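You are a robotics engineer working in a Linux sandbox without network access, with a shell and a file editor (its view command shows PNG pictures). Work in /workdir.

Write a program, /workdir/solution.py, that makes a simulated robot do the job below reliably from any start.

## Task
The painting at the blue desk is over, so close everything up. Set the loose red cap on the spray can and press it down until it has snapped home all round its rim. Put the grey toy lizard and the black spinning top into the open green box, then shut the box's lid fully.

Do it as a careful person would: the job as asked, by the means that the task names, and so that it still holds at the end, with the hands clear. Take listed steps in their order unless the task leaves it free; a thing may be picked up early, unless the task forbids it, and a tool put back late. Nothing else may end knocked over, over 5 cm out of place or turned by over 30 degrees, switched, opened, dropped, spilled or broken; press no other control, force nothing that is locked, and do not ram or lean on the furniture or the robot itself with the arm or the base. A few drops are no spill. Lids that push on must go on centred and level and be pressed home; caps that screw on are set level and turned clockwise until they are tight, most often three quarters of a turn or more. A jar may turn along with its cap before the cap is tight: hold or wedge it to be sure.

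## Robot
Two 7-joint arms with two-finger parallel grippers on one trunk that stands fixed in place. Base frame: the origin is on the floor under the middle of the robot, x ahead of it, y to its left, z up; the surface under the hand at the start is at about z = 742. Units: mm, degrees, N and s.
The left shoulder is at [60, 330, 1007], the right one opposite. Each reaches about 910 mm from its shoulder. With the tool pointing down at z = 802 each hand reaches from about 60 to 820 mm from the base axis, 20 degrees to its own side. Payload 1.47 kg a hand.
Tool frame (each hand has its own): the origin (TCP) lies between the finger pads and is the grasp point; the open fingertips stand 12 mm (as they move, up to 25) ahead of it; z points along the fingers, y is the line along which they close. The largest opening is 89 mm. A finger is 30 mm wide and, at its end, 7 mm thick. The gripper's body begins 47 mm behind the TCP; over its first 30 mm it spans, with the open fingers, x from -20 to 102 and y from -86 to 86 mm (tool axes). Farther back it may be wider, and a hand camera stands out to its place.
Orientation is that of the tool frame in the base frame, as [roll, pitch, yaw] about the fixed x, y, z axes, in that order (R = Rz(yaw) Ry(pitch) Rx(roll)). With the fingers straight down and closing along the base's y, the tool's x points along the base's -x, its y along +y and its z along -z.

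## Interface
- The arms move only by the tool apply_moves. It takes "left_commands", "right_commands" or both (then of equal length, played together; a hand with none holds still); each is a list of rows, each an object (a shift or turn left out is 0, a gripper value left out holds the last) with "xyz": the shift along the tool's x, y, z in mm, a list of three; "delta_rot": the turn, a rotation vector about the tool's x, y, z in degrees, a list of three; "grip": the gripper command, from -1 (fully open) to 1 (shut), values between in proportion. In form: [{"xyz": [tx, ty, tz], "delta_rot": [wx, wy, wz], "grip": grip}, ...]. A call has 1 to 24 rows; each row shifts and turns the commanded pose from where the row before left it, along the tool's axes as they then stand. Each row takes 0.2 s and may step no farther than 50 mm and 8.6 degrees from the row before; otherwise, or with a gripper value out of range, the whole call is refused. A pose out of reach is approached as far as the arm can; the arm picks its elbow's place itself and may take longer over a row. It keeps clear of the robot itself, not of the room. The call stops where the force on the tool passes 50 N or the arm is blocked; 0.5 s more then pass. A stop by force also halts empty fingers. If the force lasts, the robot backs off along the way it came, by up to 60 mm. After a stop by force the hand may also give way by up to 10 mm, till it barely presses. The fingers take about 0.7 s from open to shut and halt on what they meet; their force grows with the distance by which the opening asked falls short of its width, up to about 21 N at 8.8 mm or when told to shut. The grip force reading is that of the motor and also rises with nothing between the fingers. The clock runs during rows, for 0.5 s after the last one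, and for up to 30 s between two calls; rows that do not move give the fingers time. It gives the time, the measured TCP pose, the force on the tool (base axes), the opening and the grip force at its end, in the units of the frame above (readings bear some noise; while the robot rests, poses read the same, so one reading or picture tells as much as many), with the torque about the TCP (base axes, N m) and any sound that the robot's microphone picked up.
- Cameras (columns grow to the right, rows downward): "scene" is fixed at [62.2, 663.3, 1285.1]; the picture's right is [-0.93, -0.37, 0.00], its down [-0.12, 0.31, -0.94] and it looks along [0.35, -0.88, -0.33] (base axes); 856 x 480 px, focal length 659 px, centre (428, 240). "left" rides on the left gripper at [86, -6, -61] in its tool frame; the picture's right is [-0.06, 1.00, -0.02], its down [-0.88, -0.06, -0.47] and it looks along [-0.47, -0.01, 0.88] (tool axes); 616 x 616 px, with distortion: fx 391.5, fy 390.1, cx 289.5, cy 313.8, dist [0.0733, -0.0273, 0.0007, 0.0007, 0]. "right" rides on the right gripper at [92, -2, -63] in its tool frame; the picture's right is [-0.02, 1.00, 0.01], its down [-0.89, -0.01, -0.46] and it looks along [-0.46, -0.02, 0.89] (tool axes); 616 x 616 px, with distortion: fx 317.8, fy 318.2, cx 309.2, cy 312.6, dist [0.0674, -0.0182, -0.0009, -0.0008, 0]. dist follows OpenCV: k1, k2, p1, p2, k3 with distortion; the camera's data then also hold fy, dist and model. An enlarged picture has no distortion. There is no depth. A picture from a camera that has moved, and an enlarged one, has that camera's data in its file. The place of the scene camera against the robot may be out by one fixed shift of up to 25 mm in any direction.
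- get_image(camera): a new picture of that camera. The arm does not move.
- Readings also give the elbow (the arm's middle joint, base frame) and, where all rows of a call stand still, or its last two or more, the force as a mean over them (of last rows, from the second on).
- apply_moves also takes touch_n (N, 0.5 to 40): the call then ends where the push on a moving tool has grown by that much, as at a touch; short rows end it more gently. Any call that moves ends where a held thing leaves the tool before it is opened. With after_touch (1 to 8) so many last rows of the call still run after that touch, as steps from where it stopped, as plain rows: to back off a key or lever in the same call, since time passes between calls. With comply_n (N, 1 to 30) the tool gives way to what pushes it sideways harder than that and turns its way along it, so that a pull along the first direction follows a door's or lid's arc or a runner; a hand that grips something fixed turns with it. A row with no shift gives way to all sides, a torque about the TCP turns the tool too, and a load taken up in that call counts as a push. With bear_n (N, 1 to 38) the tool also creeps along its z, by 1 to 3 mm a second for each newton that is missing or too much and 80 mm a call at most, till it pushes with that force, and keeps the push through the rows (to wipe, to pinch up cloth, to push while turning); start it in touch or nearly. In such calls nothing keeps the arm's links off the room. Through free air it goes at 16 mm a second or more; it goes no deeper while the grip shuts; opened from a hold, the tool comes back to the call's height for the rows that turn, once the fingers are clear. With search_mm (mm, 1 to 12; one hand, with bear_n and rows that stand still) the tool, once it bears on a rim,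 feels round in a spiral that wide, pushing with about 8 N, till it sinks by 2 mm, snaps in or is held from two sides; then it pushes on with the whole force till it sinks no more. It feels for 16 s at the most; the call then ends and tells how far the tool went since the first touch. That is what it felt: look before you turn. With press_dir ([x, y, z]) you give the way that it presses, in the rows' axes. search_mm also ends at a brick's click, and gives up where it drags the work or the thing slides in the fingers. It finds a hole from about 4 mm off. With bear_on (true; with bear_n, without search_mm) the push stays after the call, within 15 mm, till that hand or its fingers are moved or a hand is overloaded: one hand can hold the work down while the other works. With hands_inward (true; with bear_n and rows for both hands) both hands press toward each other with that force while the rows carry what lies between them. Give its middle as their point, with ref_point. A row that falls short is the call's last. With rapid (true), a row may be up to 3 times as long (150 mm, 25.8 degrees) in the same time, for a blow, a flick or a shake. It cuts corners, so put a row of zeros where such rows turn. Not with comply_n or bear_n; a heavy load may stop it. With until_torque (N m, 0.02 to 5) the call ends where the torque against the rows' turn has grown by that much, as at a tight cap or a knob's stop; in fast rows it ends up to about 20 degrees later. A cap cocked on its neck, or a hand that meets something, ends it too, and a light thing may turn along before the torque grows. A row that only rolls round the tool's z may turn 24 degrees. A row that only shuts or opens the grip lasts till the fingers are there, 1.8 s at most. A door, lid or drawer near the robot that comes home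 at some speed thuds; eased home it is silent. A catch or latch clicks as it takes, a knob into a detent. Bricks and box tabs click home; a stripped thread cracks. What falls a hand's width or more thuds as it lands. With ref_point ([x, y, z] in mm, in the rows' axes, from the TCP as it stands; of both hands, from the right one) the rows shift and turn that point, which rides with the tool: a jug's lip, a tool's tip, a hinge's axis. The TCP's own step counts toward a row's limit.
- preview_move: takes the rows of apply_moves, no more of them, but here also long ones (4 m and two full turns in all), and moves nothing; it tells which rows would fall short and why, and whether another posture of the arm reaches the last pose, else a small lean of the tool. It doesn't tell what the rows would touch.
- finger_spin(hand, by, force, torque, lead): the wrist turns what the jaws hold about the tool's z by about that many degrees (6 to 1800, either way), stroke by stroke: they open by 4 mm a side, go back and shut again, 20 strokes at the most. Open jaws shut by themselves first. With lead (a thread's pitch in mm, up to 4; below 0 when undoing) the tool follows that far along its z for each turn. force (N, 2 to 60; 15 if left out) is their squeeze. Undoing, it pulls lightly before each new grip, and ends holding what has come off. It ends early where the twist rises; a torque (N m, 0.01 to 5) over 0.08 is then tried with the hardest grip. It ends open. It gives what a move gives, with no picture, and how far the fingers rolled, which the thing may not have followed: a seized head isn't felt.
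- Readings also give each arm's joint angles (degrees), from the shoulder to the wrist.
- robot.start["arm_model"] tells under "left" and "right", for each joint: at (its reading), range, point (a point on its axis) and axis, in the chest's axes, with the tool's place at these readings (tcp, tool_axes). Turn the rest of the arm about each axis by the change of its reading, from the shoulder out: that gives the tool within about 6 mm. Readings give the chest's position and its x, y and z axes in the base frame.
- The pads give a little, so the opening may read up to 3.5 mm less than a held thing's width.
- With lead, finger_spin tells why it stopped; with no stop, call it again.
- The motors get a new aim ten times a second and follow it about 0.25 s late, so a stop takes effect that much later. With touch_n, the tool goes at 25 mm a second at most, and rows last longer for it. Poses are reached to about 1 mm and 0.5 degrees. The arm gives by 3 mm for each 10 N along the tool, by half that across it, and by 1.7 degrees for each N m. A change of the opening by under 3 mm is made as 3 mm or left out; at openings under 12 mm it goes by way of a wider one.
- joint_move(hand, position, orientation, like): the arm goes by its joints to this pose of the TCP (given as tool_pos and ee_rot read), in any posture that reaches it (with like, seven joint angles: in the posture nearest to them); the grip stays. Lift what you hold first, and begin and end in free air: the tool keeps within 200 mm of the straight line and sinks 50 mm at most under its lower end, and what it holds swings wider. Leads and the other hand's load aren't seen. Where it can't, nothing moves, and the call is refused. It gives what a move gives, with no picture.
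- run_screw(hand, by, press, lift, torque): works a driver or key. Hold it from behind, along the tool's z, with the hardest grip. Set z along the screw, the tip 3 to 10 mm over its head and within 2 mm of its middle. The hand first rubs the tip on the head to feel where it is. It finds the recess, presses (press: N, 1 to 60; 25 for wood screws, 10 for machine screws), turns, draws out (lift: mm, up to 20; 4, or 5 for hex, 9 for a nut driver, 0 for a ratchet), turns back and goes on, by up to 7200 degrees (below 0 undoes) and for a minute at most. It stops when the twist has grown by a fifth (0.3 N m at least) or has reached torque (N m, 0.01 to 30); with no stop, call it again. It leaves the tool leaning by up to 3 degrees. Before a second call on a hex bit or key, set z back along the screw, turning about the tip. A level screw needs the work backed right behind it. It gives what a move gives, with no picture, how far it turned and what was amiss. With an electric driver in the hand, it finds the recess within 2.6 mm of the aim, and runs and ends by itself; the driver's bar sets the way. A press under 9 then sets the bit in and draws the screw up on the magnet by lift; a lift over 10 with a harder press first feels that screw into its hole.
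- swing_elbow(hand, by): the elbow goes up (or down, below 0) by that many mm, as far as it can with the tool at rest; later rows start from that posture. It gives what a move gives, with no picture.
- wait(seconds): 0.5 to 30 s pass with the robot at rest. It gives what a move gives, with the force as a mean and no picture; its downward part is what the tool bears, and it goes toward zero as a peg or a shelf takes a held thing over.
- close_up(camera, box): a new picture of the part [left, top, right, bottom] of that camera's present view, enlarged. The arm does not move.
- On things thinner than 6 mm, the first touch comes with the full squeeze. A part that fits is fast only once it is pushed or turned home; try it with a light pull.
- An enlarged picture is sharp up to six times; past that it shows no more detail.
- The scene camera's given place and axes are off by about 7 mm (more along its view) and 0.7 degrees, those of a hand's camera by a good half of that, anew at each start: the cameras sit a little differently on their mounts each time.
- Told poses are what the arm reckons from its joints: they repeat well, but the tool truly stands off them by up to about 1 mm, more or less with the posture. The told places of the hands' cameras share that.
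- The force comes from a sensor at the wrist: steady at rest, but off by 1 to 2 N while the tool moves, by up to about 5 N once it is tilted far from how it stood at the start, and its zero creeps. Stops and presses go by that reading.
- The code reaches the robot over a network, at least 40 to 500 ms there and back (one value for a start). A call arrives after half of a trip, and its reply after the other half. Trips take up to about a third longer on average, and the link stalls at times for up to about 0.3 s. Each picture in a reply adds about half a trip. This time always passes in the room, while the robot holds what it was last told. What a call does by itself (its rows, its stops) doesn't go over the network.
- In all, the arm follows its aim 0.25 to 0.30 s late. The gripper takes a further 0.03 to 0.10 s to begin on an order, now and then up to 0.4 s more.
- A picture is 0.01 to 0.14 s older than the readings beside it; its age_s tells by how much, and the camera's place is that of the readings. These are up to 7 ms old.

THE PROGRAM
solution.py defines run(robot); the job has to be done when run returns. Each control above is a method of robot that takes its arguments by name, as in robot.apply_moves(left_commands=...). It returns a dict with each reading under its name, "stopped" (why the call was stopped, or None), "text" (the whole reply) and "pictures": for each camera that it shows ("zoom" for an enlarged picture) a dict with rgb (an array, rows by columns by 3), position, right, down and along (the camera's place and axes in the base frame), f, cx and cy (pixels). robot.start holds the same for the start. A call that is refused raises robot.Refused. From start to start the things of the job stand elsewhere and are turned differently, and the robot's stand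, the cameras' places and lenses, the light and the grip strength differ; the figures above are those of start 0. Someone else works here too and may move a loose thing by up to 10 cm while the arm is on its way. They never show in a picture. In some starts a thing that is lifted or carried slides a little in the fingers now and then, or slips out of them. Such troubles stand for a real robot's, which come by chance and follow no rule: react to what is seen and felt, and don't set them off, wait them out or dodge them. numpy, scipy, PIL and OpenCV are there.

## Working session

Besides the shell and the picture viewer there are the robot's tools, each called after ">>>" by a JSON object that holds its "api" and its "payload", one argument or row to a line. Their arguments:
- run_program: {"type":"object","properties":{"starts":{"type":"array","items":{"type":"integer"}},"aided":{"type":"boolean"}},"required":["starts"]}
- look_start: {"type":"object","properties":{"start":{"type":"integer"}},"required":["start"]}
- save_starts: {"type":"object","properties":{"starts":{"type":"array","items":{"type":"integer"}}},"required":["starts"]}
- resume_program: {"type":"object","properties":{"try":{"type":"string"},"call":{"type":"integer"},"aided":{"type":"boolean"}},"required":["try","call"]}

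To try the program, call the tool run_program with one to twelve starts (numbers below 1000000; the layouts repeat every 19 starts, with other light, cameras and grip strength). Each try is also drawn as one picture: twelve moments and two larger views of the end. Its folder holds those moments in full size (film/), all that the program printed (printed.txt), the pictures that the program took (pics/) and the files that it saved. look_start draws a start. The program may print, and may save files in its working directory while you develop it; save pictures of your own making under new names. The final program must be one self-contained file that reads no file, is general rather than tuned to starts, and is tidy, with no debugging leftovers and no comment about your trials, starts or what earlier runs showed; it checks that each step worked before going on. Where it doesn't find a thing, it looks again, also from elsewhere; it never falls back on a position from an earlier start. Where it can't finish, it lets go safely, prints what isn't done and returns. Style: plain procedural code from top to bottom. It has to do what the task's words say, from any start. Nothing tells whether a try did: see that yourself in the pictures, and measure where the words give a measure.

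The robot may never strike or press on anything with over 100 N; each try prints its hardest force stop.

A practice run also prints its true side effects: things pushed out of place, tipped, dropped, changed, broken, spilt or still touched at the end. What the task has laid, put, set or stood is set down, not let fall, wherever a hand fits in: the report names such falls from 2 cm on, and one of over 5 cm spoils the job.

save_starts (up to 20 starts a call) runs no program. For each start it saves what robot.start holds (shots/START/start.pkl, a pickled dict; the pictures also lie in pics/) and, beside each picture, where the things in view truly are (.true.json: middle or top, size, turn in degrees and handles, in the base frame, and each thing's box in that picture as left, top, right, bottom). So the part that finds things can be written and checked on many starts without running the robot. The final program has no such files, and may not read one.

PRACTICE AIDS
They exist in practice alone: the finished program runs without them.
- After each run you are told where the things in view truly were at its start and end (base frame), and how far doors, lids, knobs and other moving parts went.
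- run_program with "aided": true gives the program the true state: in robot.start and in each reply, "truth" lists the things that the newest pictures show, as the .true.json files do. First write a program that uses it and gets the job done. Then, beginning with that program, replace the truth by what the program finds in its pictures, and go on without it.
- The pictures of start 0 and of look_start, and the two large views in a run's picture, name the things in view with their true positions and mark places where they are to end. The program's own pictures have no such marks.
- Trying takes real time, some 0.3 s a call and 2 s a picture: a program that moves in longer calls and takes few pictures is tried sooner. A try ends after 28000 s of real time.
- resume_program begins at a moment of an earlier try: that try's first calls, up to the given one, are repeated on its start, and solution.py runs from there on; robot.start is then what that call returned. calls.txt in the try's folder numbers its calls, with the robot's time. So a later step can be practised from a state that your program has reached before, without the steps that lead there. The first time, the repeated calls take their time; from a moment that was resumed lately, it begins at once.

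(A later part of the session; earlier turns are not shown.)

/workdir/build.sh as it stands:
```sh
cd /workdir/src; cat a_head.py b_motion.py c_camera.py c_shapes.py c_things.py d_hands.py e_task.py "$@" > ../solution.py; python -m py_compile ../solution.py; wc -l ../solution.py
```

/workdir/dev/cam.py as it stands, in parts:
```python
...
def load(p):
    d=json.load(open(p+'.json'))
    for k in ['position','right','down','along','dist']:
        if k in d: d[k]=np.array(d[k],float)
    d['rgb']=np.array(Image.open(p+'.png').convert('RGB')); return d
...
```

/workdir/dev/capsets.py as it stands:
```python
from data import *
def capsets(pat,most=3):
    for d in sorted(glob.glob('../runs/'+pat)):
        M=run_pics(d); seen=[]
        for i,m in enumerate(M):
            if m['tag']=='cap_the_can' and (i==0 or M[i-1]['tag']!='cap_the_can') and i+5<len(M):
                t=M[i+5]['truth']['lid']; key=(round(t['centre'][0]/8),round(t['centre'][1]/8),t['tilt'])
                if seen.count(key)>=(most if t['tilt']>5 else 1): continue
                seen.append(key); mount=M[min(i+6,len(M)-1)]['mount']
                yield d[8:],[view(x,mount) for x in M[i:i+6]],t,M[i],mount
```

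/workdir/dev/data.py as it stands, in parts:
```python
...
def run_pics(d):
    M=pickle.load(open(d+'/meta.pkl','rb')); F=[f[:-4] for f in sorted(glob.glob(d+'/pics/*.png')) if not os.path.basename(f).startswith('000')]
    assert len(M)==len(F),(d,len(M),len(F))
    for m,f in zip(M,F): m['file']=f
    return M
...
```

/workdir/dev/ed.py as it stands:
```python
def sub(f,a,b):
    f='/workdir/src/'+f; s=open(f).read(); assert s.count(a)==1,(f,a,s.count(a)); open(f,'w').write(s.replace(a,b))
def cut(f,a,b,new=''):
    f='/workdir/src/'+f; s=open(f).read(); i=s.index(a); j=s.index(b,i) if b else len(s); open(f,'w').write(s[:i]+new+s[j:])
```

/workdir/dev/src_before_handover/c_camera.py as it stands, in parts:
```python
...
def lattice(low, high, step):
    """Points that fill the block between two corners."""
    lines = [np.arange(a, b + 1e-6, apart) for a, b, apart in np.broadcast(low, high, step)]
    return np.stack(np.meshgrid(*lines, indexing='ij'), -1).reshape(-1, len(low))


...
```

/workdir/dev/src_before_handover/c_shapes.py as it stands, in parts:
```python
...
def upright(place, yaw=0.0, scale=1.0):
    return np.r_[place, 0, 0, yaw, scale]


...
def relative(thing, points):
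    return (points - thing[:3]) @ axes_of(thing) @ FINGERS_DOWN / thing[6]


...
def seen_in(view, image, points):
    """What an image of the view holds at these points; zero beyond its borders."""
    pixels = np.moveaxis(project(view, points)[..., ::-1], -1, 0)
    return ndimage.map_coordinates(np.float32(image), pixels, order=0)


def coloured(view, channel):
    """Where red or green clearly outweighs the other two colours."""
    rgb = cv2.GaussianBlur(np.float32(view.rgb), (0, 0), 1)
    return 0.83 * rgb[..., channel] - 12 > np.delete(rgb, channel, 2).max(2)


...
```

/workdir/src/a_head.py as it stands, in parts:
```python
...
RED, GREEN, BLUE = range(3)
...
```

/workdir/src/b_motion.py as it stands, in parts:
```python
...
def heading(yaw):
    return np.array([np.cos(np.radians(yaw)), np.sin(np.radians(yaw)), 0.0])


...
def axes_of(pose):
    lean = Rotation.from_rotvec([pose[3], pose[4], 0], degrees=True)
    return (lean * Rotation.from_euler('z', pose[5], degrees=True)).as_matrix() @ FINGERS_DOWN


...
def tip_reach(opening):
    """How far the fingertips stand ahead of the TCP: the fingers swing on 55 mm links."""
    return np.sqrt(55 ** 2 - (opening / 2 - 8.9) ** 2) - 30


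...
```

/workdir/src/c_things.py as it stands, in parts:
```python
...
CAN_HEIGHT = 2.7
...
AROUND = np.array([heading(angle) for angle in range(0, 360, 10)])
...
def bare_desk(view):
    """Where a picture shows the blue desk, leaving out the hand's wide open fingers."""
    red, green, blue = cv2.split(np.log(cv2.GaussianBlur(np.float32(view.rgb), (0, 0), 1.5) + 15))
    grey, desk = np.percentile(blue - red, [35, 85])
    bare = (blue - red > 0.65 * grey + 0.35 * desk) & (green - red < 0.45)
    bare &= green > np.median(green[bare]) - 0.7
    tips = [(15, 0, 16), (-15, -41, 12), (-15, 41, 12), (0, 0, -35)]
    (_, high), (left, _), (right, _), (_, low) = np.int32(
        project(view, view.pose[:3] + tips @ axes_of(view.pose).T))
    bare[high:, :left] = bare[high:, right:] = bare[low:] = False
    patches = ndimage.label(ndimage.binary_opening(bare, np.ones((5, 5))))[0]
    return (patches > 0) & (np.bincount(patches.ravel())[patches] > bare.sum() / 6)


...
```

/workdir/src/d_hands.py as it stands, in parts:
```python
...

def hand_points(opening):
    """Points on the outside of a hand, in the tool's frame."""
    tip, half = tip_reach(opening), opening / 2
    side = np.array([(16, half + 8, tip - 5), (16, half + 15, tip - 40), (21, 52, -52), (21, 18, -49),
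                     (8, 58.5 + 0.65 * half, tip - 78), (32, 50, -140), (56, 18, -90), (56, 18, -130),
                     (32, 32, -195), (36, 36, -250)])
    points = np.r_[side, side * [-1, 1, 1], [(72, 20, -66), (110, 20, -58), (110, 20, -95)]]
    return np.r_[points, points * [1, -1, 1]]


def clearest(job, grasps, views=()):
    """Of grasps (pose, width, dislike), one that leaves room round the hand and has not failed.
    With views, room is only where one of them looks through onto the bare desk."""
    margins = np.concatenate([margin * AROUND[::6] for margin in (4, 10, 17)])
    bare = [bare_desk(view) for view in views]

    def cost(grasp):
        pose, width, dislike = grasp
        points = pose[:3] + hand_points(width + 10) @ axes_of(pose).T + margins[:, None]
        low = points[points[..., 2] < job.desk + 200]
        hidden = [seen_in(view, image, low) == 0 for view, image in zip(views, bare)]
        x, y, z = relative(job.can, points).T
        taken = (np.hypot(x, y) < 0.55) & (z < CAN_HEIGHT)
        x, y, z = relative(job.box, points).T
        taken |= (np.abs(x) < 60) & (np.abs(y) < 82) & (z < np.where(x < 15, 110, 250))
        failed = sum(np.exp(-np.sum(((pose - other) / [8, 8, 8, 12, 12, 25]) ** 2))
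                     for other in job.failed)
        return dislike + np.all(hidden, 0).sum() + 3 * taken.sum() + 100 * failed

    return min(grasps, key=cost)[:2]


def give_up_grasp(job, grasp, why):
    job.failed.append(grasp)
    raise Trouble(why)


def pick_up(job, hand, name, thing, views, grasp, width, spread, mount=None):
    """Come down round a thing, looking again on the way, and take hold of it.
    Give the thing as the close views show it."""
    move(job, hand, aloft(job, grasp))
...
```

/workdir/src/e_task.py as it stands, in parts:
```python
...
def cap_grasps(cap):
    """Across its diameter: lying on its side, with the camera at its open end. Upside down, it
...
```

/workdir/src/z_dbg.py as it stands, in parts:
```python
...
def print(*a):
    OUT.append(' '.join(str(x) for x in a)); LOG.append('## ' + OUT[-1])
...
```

```bash
cd /workdir/dev; export OMP_NUM_THREADS=1; cp ../src/d_hands.py old_hands.py; python - <<'E'
from ed import *
cut('d_hands.py','def hand_points(','def give_up_grasp','''def hand_points(opening):
    """Points along the outer edges of a hand and its camera, in the tool's frame."""
    tip, half = tip_reach(opening), opening / 2
    side, camera = (np.linspace(corners[:-1], corners[1:], 6).reshape(-1, 3) for corners in (
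        [(16, half + 8, tip), (16, half + 15, tip - 40), (8, 58.5 + 0.65 * half, tip - 78),
         (21, 52, -52), (32, 50, -140), (36, 36, -250), (56, 18, -130), (56, 18, -90), (21, 18, -49)],
        [(72, 20, -66), (110, 20, -58), (110, 20, -95), (56, 18, -130)]))
    points = np.r_[side, side * [-1, 1, 1], camera]
    return np.r_[points, points * [1, -1, 1]]


def filled(job, views, points):
    """Which points the can or the box with its open lid fills, and which may be filled by other
    things because no view looks through them onto the bare desk."""
    x, y, z = relative(job.can, points).T
    known = (np.hypot(x, y) < np.minimum(0.5, 2.85 - z)) & (z < CAN_HEIGHT)
    x, y, z = relative(job.box, points).T
    known |= (np.abs(x) < 57) & (np.abs(y) < 80) & (z < np.where(x < 28, 101 + 0.63 * x, 240))
    hidden = [seen_in(view, bare_desk(view), points) == 0 for view in views]
    return known, np.all(hidden, 0) & (points[:, 2] < job.desk + 150) if views else known


def clearest(job, grasps, views=()):
    """Of grasps (pose, width, dislike), one that leaves room round the hand and has not failed."""
    corner = np.r_[grasps[0][0][:2] - 200, job.desk]
    blocks = np.reshape(filled(job, views, lattice(corner, corner + [400, 400, 300], 5)),
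                        (2, 81, 81, -1))
    rooms = [5 * (ndimage.distance_transform_edt(~block) - ndimage.distance_transform_edt(block))
             for block in blocks if block.any()]

    def cost(grasp):
        pose, width, dislike = grasp
        cells = (pose[:3] + hand_points(width + 12) @ axes_of(pose).T - corner).T / 5
        lack = sum(max(18 - ndimage.map_coordinates(room, cells, order=1, cval=99).min(), 0) ** 2
                   for room in rooms)
        failed = sum(np.exp(-np.sum(((pose - other) / [8, 8, 8, 12, 12, 25]) ** 2))
                     for other in job.failed)
        return dislike + lack / 4 + 100 * failed

    return min(grasps, key=cost)[:2]


''')
sub('c_things.py',"    bare &= green > np.median(green[bare]) - 0.7\n","    bare &= green > np.median(green[bare]) - 0.7\n    bare |= ndimage.maximum_filter(coloured(view, RED), 13)\n")
sub('c_things.py',"shows the blue desk, leaving","shows the blue desk or the cap, leaving")
E
cat > t_clear.py <<'E'
from capsets import *
import functools
def true_room(T,desk,P):
    D=T['spray can']['size'][2]/2.7
    q=P-np.r_[T['spray can']['centre'][:2],desk]; rad=np.interp(q[:,2]/D,[0,2.22,2.36,2.5,2.52,2.7],[.5,.5,.38,.24,.125,.125])*D
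    dc=np.maximum(np.hypot(q[:,0],q[:,1])-rad,q[:,2]-2.7*D)
    b=T['green parts box']; x,y,z=relative(upright(np.r_[b['centre'][:2],desk],b['yaw']+90),P).T; x=x-2.5
    db=np.maximum.reduce([x-52,-57-x,abs(y)-79,z-np.clip(65+(x+56)*.63,65,118)]); dl=np.maximum.reduce([abs(x-50)-6,abs(y)-79,z-235])
    f=T['spool feeder']; x,y,z=relative(upright(np.r_[f['centre'][:2],desk],f['yaw']+90),P).T; a=f['size'][1]/2
    df=np.maximum.reduce([-x-a-10,abs(y)-f['size'][0]/2,z-140]); dd=np.maximum(abs(y)-f['size'][0]/2,np.hypot(x,(z-128)*a/125)-a)
    c=T['open printer preheat button']['centre']; x,y,z=relative(upright(np.r_[c[:2],desk],f['yaw']+90),P).T
    dp=np.maximum.reduce([-x-8,x-30,-y-25,z-45])
    return np.array([dc,db,dl,df,dd,dp]).min(1)
rng=np.random.default_rng(1); done=set(); R=[]
_bd=bare_desk; C={}
def bare_desk(v):
    if id(v) not in C: C[id(v)]=(_bd(v),v)
    return C[id(v)][0]
if len(sys.argv)>1: exec(sys.argv[1])
for d,V,t,m,mount in capsets('0[12][0-9]*',1) if 0 else [x for p in('01[6-9]*','022*') for x in capsets(p,1)]:
    key=int(d.split('start')[1])%19
    if key in done or t['tilt']>5: continue
    T=run_pics('../runs/'+d)[-1]['truth']; T={**T,**V[-1].truth}
    if 'spool feeder' not in T or 'open printer preheat button' not in T: continue
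    done.add(key); D=t['size'][0]; desk=T['spray can']['foot_top_z'][0]; b=T['green parts box']
    job=SimpleNamespace(can=upright(np.r_[T['spray can']['centre'][:2],desk],0,D),box=upright(np.r_[b['centre'][:2],desk]+2.5*heading(b['yaw']+90),b['yaw']+90),desk=desk,failed=[])
    n=0
    while n<9:
        c=np.r_[job.can[:2]+rng.uniform(-170,170,2),desk+.39*D] if n else np.array(t['centre'])
        if c[0]<250 or true_room(T,desk,c+D/2*AROUND).min()<0: continue
        cap=np.r_[c,180*(n%2),0,0,D]; G=cap_grasps(cap); pose,w=clearest(job,G,V)
        tr=lambda pose,w: true_room(T,desk,pose[:3]+hand_points(w+12)@axes_of(pose).T)
        r=tr(pose,w); best=max(tr(*g[:2]).min() for g in G); R.append((0 if n==0 else 1+n%2,r.min(),best,r.argmin(),w)); 
        if n==0: print((key,int(pose[5]),int(pose[3:5]@heading(pose[5]-90)[:2]*1.01),int(r.min())),end=' ')
        n+=1
R=np.array(R); print()
for k in range(3):
    r=R[R[:,0]==k]; print(k,len(r),'chosen free',np.mean(r[:,1]>0).round(2),'>5',np.mean(r[:,1]>5).round(2),'any free',np.mean(r[:,2]>0).round(2),np.bincount(np.int32(r[(r[:,1]<0)&(r[:,2]>0),3])),'pinch',np.mean(r[:,4]<20).round(2))
E
time python t_clear.py > o1.txt & python t_clear.py "s=open('old_hands.py').read(); exec(s[s.index('def hand_points'):s.index('def give_up')].replace('hand_points','old_points'))"; wait; cat o1.txt
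```

```text
(14, 30, 20, 9) (7, 0, -10, 3) (12, 30, 10, 24) (13, 0, 10, 35) (15, 60, 10, 32) (8, 105, 10, 5) (9, 15, 10, 10) (17, -15, 10, 13) (18, 15, 0, 29) (0, -15, 20, 6) (1, -15, 10, 44) (2, 105, 10, 20) (3, 30, 0, 12) (4, 45, 10, 20) (5, 0, 20, 22) 
0 15 chosen free 1.0 >5 0.93 any free 1.0 [] pinch 0.0
1 60 chosen free 0.82 >5 0.68 any free 0.95 [3 0 0 4 1] pinch 0.0
2 60 chosen free 0.95 >5 0.83 any free 0.98 [1 0 0 1] pinch 0.47
(14, 30, 20, 9) (7, 0, 0, 14) (12, 0, 10, 13) (13, 15, 10, 17) (15, 105, 10, 44) (8, 15, -10, 13) (9, 15, 10, 10) (17, -15, 20, 23) (18, 15, 0, 29) (0, 45, 0, 3) (1, 0, 10, 56) (2, 105, 10, 20) (3, 15, 0, 11) (4, 45, 10, 20) (5, 15, 10, 12) 
0 15 chosen free 1.0 >5 0.93 any free 1.0 [] pinch 0.0
1 60 chosen free 0.7 >5 0.58 any free 0.95 [8 2 1 3 0 1] pinch 0.0
2 60 chosen free 0.9 >5 0.83 any free 0.98 [4 0 0 1] pinch 0.48
real	1m16.287s
user	1m9.282s
sys	0m6.402s
```

```bash
cd /workdir/dev; export OMP_NUM_THREADS=1; python - <<'E'
s=open('t_clear.py').read()
a=s.index("        cap=np.r_[c,180"); b=s.index("        n+=1")
s=s[:a]+'''        cap=np.r_[c,180*(n%2),0,0,D]; G=cap_grasps(cap)
        corner=np.r_[c[:2]-200,desk]; P=lattice(corner,corner+[400,400,300],5); k,h=filled(job,V,P)
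        B=np.reshape([k,h,h&(P[:,0]>310),h&(P[:,0]>c[0]-60)],(4,81,81,-1))
        rooms=[5*(ndimage.distance_transform_edt(~b)-ndimage.distance_transform_edt(b)) for b in B]; F=[]
        for pose,w,dis in G:
            H=pose[:3]+hand_points(w+12)@axes_of(pose).T
            F.append((true_room(T,desk,H).min(),dis,w,np.float16([ndimage.map_coordinates(r,(H-corner).T/5,order=1,cval=99) for r in rooms])))
        R.append((0 if n==0 else 1+n%2,[np.array(x) for x in zip(*F)]))
        n+=1
pickle.dump(R,open('clear.pkl','wb'))
'''
open('t_clear2.py','w').write(s.replace('n<9','n<13'))
E
python t_clear2.py; cat > t_clear3.py <<'E'
import pickle,numpy as np,itertools
R=pickle.load(open('clear.pkl','rb')); out=[]
def pen(r,m,kind):
    r=np.float32(r); p=np.maximum(m-r,0)
    return p.max(1) if kind=='max' else p.max(1)**2/10 if kind=='sq' else np.sqrt((p**2).sum(1))/3 if kind=='norm' else np.minimum(p,m+3).sum(1)/10
for kind,hi,m1,m2 in itertools.product(('max','sq','norm','sum'),(1,2,3),(12,18),(8,14,20)):
    P=[(pen(r[:,0],m1,kind),pen(r[:,hi],m2,kind)) for k,(t,d,w,r) in R]
    for w1,w2 in itertools.product((4,10,25),(1,2,4,8)):
        S=np.array([(k,t[np.argmin(d+w1*a+w2*b)]) for (k,(t,d,w,r)),(a,b) in zip(R,P)])
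        v=[np.mean(S[S[:,0]==k,1]>m).round(2) for k in range(3) for m in(0,5)]; out.append((sum(v),kind,hi,m1,m2,w1,w2,[float(x) for x in v]))
out.sort(reverse=True); seen=set()
for o in out:
    if o[1:3] not in seen: seen.add(o[1:3]); print(o[1:])
print([np.mean([t.max()>m for kk,(t,d,w,r) in R if kk==k]).round(2).item() for k in range(3) for m in(0,5)])
E
python t_clear3.py
```

```text
('norm', 3, 12, 20, 25, 8, [1.0, 0.93, 0.87, 0.81, 0.96, 0.92])
('norm', 2, 12, 20, 25, 8, [1.0, 0.93, 0.86, 0.82, 0.96, 0.91])
('max', 3, 18, 20, 10, 8, [1.0, 0.93, 0.86, 0.8, 0.96, 0.92])
('sum', 3, 12, 20, 25, 4, [1.0, 0.93, 0.88, 0.8, 0.96, 0.89])
('sum', 2, 12, 20, 25, 4, [1.0, 0.93, 0.87, 0.79, 0.96, 0.9])
('norm', 1, 12, 20, 10, 1, [1.0, 0.93, 0.88, 0.81, 0.92, 0.89])
('max', 2, 12, 20, 25, 8, [1.0, 0.93, 0.86, 0.81, 0.92, 0.9])
('sq', 3, 18, 20, 25, 8, [1.0, 0.93, 0.84, 0.78, 0.96, 0.9])
('sq', 2, 12, 14, 10, 2, [1.0, 0.93, 0.86, 0.81, 0.93, 0.88])
('max', 1, 12, 20, 25, 8, [1.0, 0.93, 0.86, 0.8, 0.92, 0.9])
('sum', 1, 12, 20, 25, 2, [1.0, 0.93, 0.87, 0.8, 0.92, 0.88])
('sq', 1, 12, 14, 25, 1, [1.0, 0.93, 0.86, 0.8, 0.9, 0.81])
[1.0, 1.0, 0.9, 0.87, 0.97, 0.94]
```

```bash
cd /workdir && ls src dev runs && cat build.sh && cat src/a_head.py src/b_motion.py src/c_camera.py
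```

```text
dev:
base.py
cam.py
capsets.py
clear.pkl
conf.py
cover.py
data.py
drops.py
ed.py
inhand.py
kin.py
lay.py
lg.py
mont.py
mounts.pkl
mounts_joint.pkl
mounts_sift.pkl
o1.txt
old_hands.py
old_things.py
opt_box.py
opt_box2.py
opt_box3.py
opt_box4.py
show.py
sift_camera.py
simarm.py
sm.py
src_before_flow
src_before_handover
t1.py
t2.py
t_block.py
t_box0.py
t_box1.py
t_cal.py
t_cal2.py
t_cal3.py
t_cap.py
t_cap0.py
t_clear.py
t_clear2.py
t_clear3.py
t_edge.py
t_find.py
t_fing.py
t_fing2.py
t_free.py
t_hollow.py
t_in.py
t_joint.py
t_lbox.py
t_liz.py
t_liz2.py
t_mount.py
t_near.py
t_near2.py
t_null.py
t_plan.py
t_prof.py
t_ref.py
t_rel.py
t_room.py
t_top0.py
t_toys.py

runs:
002_start0
003_start5
004_start5
005_start0
006_start0
007_start0
008_start0
011_start0
012_start0
013_start0
013_start1
014_start14
014_start16
014_start2
014_start3
015_start0
015_start1
015_start10
015_start11
015_start14
015_start4
015_start5
015_start6
016_start14
016_start7
017_start12
017_start13
017_start15
017_start7
017_start8
017_start9
018_start15
018_start17
018_start18
018_start9
019_start19
019_start20
019_start21
019_start22
020_start20
020_start22
021_start20
021_start22
022_start23
022_start24
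022_start27
022_start31

src:
a_head.py
b_motion.py
c_camera.py
c_shapes.py
c_things.py
c_truth.py
d_hands.py
d_task0.py
e_task.py
z_dbg.py
cd /workdir/src; cat a_head.py b_motion.py c_camera.py c_shapes.py c_things.py d_hands.py e_task.py "$@" > ../solution.py; python -m py_compile ../solution.py; wc -l ../solution.py
"""Cap the spray can, put the grey lizard and the spinning top into the green box, and shut it.

The left hand does the cap, the right hand the toys and the box's lid. Things are found by
fitting simple models to pictures of the hand cameras. Units: mm, degrees, N; base frame.
"""
from itertools import product
from types import SimpleNamespace

import cv2
import numpy as np
from scipy import ndimage
from scipy.spatial import cKDTree
from scipy.spatial.transform import Rotation

UP = np.array([0.0, 0.0, 1.0])
FINGERS_DOWN = np.diag([-1.0, 1.0, -1.0])
FULL_OPENING = 88.7
SHOULDER = {'left': np.array([60.0, 330.0, 1007.0]), 'right': np.array([60.0, -330.0, 1007.0])}
ARM_LENGTH, WRIST_TO_TCP = 718, 247
RED, GREEN, BLUE = range(3)
MIDDLE_YAW = 145.0  # a hand's yaw with its wrist in the middle of its one turn of travel
ROUGH_DESK = 742.0  # only seeds the first search, which measures the desk's height
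CAN_AREA = (200, -200), (620, 400)  # the part of the desk that the left hand reaches
TOY_AREA = (190, -720), (880, 40)  # the part that the right hand reaches
PLAY = {'cap': 12, 'lizard': 8, 'top': 12}  # by how much the fingers open wider than the thing
ATTEMPTS = 10


class Trouble(Exception):
    """A step cannot go on as planned."""


# ---------------------------------------------------------------- moving the hands
# A pose is [x, y, z, lean_x, lean_y, yaw]: fingers down, turned by yaw, then leant over by a
# level rotation vector. At yaw 0 the hand's camera is on the robot's side and looks ahead.

def heading(yaw):
    return np.array([np.cos(np.radians(yaw)), np.sin(np.radians(yaw)), 0.0])


def bearing(way):
    return np.degrees(np.arctan2(way[1], way[0]))


def pose_at(place, yaw, pitch=0.0, roll=0.0, turn=0.0):
    """The fingers lean ahead by pitch and to the left by roll, and are turned on by turn."""
    lean = roll * heading(yaw) + pitch * heading(yaw - 90)
    return np.r_[place, lean[:2], yaw + turn]


def shifted(pose, shift):
    return np.r_[pose[:3] + shift, pose[3:]]


def at_height(pose, z):
    return np.r_[pose[:2], z, pose[3:]]


def axes_of(pose):
    lean = Rotation.from_rotvec([pose[3], pose[4], 0], degrees=True)
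    return (lean * Rotation.from_euler('z', pose[5], degrees=True)).as_matrix() @ FINGERS_DOWN


def pose_of(place, axes, near_yaw):
    hinge = np.cross(-UP, axes[:, 2])
    sine = np.linalg.norm(hinge) + 1e-12
    lean = hinge / sine * np.arctan2(sine, -axes[2, 2])
    yaw = bearing(-Rotation.from_rotvec(-lean).apply(axes[:, 0]))
    return np.r_[place, np.degrees(lean[:2]), (yaw - near_yaw + 180) % 360 + near_yaw - 180]


def lean_of(pose):
    return np.hypot(pose[3], pose[4])


def moved(rider, start, end):
    """Where a pose or a thing ends up that rides along with a move from start to end."""
    turn = axes_of(end) @ axes_of(start).T
    place = end[:3] + turn @ (rider[:3] - start[:3])
    return np.r_[pose_of(place, turn @ axes_of(rider), rider[5]), rider[6:]]


def present(job, hand):
    """The hand's measured pose."""
    axes = Rotation.from_euler('xyz', job.read[hand + '_ee_rot'], degrees=True).as_matrix()
    wound = job.read[hand + '_joint angles'][6] * (1 if hand == 'left' else -1)
    return pose_of(job.read[hand + '_tool_pos'], axes, MIDDLE_YAW + wound)


def note(job, reply):
    """Keep a reply's readings and sounds; give why the call stopped, if it did."""
    job.read.update(reply)
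    job.heard += str(reply.get('heard') or '')
    if 'left the tool' in (reply['stopped'] or ''):
        job.holder = None
        raise Trouble('what was held has slipped from the fingers')
    return reply['stopped']


def play(job, hand, rows, **options):
    for first in range(0, len(rows), 24):
        stopped = note(job, job.robot.apply_moves(**{hand + '_commands': rows[first:first + 24]},
                                                  **options))
        if stopped:
            return stopped
    return None


def rows_along(poses, step):
    rows = []
    for start, end in zip(poses, poses[1:]):
        way = end - start
        count = int(max(np.linalg.norm(way[:3]) / step, np.linalg.norm(way[3:]) / 8)) + 1
        line = np.linspace(start, end, count + 1)
        for here, there in zip(line, line[1:]):
            back = axes_of(here).T
            turn = Rotation.from_matrix(back @ axes_of(there)).as_rotvec(degrees=True)
            rows.append({'xyz': (back @ (there - here)[:3]).tolist(), 'delta_rot': turn.tolist()})
    return rows


def is_at(job, hand, pose, within):
    miss = present(job, hand) - pose
    return np.linalg.norm(miss[:3]) < within and np.linalg.norm(miss[3:]) < within / 2


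def in_reach(hand, pose):
    """The pose, with the fingers leaning outward if the wrist cannot get that far."""
    arm = pose[:3] - WRIST_TO_TCP * axes_of(pose)[:, 2] - SHOULDER[hand]
    lean = np.degrees(max(np.linalg.norm(arm) - ARM_LENGTH, 0) / WRIST_TO_TCP)
    return pose + np.r_[0, 0, 0, lean * heading(bearing(arm) - 90)]


def move(job, hand, *poses, step=35, exact=False):
    """Go through free air by way of these poses."""
    poses = [in_reach(hand, pose) for pose in poses]
    stopped = play(job, hand, rows_along([present(job, hand), *poses], step))
    for _ in range(2):
        if not stopped and not is_at(job, hand, poses[-1], 0.8 if exact else 5):
            stopped = play(job, hand, rows_along([present(job, hand), poses[-1]], step))
    if stopped or not is_at(job, hand, poses[-1], 8):
        raise Trouble(stopped or f'the {hand} hand cannot reach {np.round(poses[-1][:3])}')


def feel(job, hand, *poses, force=4, step=4):
    """Go slowly till something is touched; give the distance left to the last pose."""
    poses = [in_reach(hand, pose) for pose in poses]
    play(job, hand, rows_along([present(job, hand), *poses], step), touch_n=force)
    return np.linalg.norm((poses[-1] - present(job, hand))[:3])


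def press(job, hand, force, sound):
    """From a touch, push straight down till the sound is heard or the force is met; ease off."""
    start, sent = present(job, hand), np.zeros(3)
    back = axes_of(start).T
    rest = job.read[hand + '_wrist_force'][2]
    heard = job.heard.count(sound)
    for _ in range(30):
        was_heard = job.heard.count(sound) > heard
        shift = np.r_[(start - present(job, hand))[:2], -2.0]
        if play(job, hand, [{'xyz': (back @ shift).tolist()}, {}, {}]):
            return
        sent += shift
        push = job.read[hand + '_wrist_force'][2] - min(rest, 2)
        if was_heard or push > force or start[2] - present(job, hand)[2] > 14:
            break
    slack = (present(job, hand) - start)[:3] - sent
    play(job, hand, [{'xyz': (back @ slack / 4).tolist()}] * 4)


def grip(job, hand, opening, gently=False):
    """Drive the fingers to an opening; give the one that they reach."""
    now = job.read[hand + '_grip_width']
    count = int(abs(opening - now) / 3.2) if gently else 1
    widths = np.linspace(now, opening, max(count, 1) + 1)[1:]
    play(job, hand, [{'grip': float(np.clip(1 - 2 * w / FULL_OPENING, -1, 1))} for w in widths])
    return job.read[hand + '_grip_width']


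def tip_reach(opening):
    """How far the fingertips stand ahead of the TCP: the fingers swing on 55 mm links."""
    return np.sqrt(55 ** 2 - (opening / 2 - 8.9) ** 2) - 30


def tuck_elbow(job, swivel=60):
    """Lean the right elbow inward, away from the sloping ceiling on that side."""
    pose = present(job, 'right')
    line = pose[:3] - WRIST_TO_TCP * axes_of(pose)[:, 2] - SHOULDER['right']
    inward = np.cross(UP, line) / np.linalg.norm(line[:2])
    upward = np.cross(line, inward) / np.linalg.norm(line)
    elbow = job.read['right_elbow'] - SHOULDER['right']
    radius = np.hypot(elbow @ inward, elbow @ upward)
    rise = (radius * np.cos(np.radians(swivel)) - elbow @ upward) * upward[2]
    if elbow @ inward > 15 and abs(rise) > 25:
        note(job, job.robot.swing_elbow(hand='right', by=float(rise)))


def unwind(job, hand):
    """Turn a wrist that is wound to the wrong end of its travel nearly once round."""
    if present(job, hand)[5] > 220:
        for _ in range(2):
            play(job, hand, [{'delta_rot': [0, 0, 10]}] * 15)
            if hand == 'right':
                tuck_elbow(job)


# ---------------------------------------------------------------- the hand cameras

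def view_of(picture, pose, mount):
    """A picture, taken with the hand at pose, with its camera's data and its edges."""
    lens = np.array([[picture['f'], 0, picture['cx']],
                     [0, picture.get('fy', picture['f']), picture['cy']], [0, 0, 1]], float)
    rgb = np.ascontiguousarray(picture['rgb'], np.uint8)
    view = SimpleNamespace(
        rgb=rgb, edges=edges_of(rgb), pose=pose, lens=lens,
        dist=np.array(picture.get('dist', np.zeros(5)), float),
        told_place=np.array(picture['position'], float),
        told_axes=np.column_stack([picture[name] for name in ('right', 'down', 'along')]))
    return remount(view, mount)


def remount(view, mount):
    """Correct a camera's told data by a shift in its own axes and a turn about the TCP."""
    turn = cv2.Rodrigues(view.told_axes @ np.radians(mount[3:]))[0]
    tcp = view.pose[:3]
    view.place = tcp + turn @ (view.told_place + view.told_axes @ mount[:3] - tcp)
    view.axes = turn @ view.told_axes
    return view


def project(view, points):
    """The pixels (column, row) at which points are seen."""
    local = (points - view.place) @ view.axes
    depth = np.maximum(local[..., 2], 1.0)
    x, y = local[..., 0] / depth, local[..., 1] / depth
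    k1, k2, p1, p2, k3 = view.dist
    rr = np.minimum(x * x + y * y, 2.5)
    bulge = 1 + rr * (k1 + rr * (k2 + rr * k3)) + np.clip(2 * (p1 * y + p2 * x), -0.1, 0.1)
    return np.stack([view.lens[0, 0] * (x * bulge + p2 * rr) + view.lens[0, 2],
                     view.lens[1, 1] * (y * bulge + p1 * rr) + view.lens[1, 2]], -1)


def unit(vectors):
    return vectors / (np.linalg.norm(vectors, axis=-1, keepdims=True) + 1e-12)


def fit(misses, guess, spread, coarse, tries=1):
    """The values that bring most misses under a pixel, beginning with those under coarse.
    spread tells how far each value is likely to lie from the guess."""
    ways = np.diag(spread)[np.nonzero(spread)]
    shifts = np.random.default_rng(0).normal(0, 0.6, (tries, len(ways)))
    shifts[0] = 0
    for shift, scale in product(shifts, np.r_[np.geomspace(coarse, 1, 9), 1, 1, 1]):
        values = guess + shift @ ways
        now = misses(values) / scale
        slopes = np.array([misses(values + way / 1e4) / scale - now for way in ways]) * 1e4
        slopes[:, np.any(np.abs(slopes) > 300 / scale, axis=0)] = 0  # lost their edge
        pull = slopes * 4 / (1 + now ** 2) ** 2
        shift -= np.linalg.solve(pull @ slopes.T + np.eye(len(ways)), pull @ now + shift)
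    return max(guess + shifts @ ways, key=lambda values: np.exp(-misses(values) ** 2).sum())


def edges_of(rgb):
    """A search tree of the picture's edge points, by place and direction."""
    shade = cv2.GaussianBlur(np.sqrt(np.float32(rgb) + 25), (0, 0), 1.1)
    slope = cv2.Sobel(shade, -1, 1, 0) + 1j * cv2.Sobel(shade, -1, 0, 1)
    slope = np.sqrt((slope ** 2).sum(2))
    steep, across = np.abs(slope), np.exp(1j * np.angle(slope))
    grid, step = np.indices(steep.shape), np.array([across.imag, across.real])
    before, after, far_before, far_after = (
        ndimage.map_coordinates(steep, grid + s * step, order=1, cval=99) for s in (-1, 1, -3, 3))
    crest = (steep > before) & (steep > after)
    crest &= steep - np.minimum(far_before, far_after) > 2.5 * np.percentile(steep, 25)
    chains = ndimage.label(crest, np.ones((3, 3)))[0]
    crest &= np.bincount(chains.ravel())[chains] > 10
    rows, columns = grid + step * (after - before) / (4 * steep - 2 * (after + before) + 1e-9)
    return cKDTree(edge_keys(columns + 1j * rows, across)[crest])


def edge_keys(pixel, across):
    return np.stack([pixel.real, pixel.imag, 5 * (across ** 2).real, 5 * (across ** 2).imag], -1)


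def gaps(view, dashes):
    """Pixels from each dash (a pair of points) to the nearest edge that runs like it."""
    ends = project(view, dashes) @ [1, 1j]
    middle, across = ends.mean(-1), 1j * np.exp(1j * np.angle(ends[..., 1] - ends[..., 0]))
    far, which = view.edges.query(edge_keys(middle, across), distance_upper_bound=6)
    nearest = view.edges.data[which % view.edges.n, :2] @ [1, 1j]
    return np.where(far < 6, ((nearest - middle) / across).real, 99)


def dashed(start, end, count):
    line = np.linspace(start, end, count + 1)
    return np.stack([line[:-1], line[1:]], 1)


def likeness(view, dashes, blur):
    """The share of an outline's dashes that lie on edges, give or take blur pixels."""
    return np.exp(-(gaps(view, dashes) / blur) ** 2).mean(-1)


def lattice(low, high, step):
    """Points that fill the block between two corners."""
    lines = [np.arange(a, b + 1e-6, apart) for a, b, apart in np.broadcast(low, high, step)]
    return np.stack(np.meshgrid(*lines, indexing='ij'), -1).reshape(-1, len(low))


def find_mount(views):
    """Where a camera truly sits, from where it sees the pads of its wide open fingers."""
    y = FULL_OPENING / 2
    pad = np.r_[dashed((-15, y, 8), (-15, y, -22), 6), dashed((14.3, y, 8), (14.3, y, -22), 6),
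                dashed((-11, y, 12), (11, y, 12), 6), dashed((-11, y, -25.2), (11, y, -25.2), 4),
                dashed((15, y + 7.2, 10), (15, y + 7.2, 3), 3)]
    pads = [(v, v.pose[:3] + np.r_[pad, pad * [1, -1, 1]] @ axes_of(v.pose).T) for v in views]

    def misses(mount):
        return np.concatenate([gaps(remount(view, mount), dashes) for view, dashes in pads])

    shifts = lattice([-14, -14, -18], [14, 14, 18], 1) * [1, 1, 1.5]
    score = sum(likeness(view, dashes - (shifts @ view.told_axes.T)[:, None, None], 3)
                for view, dashes in pads[::2])
    mounts = [fit(misses, np.r_[shift, 0, 0, 0], [3, 3, 3, 0.2, 0.2, 0.2], 3)
              for shift in shifts[np.argsort(-score)[:8]]]
    mount = max(mounts, key=lambda m: np.mean(np.abs(misses(m)) < 1))
    if np.mean(np.abs(misses(mount)) < 1) < 0.3:
        raise Trouble('a hand camera does not show its fingers')
    return mount
```

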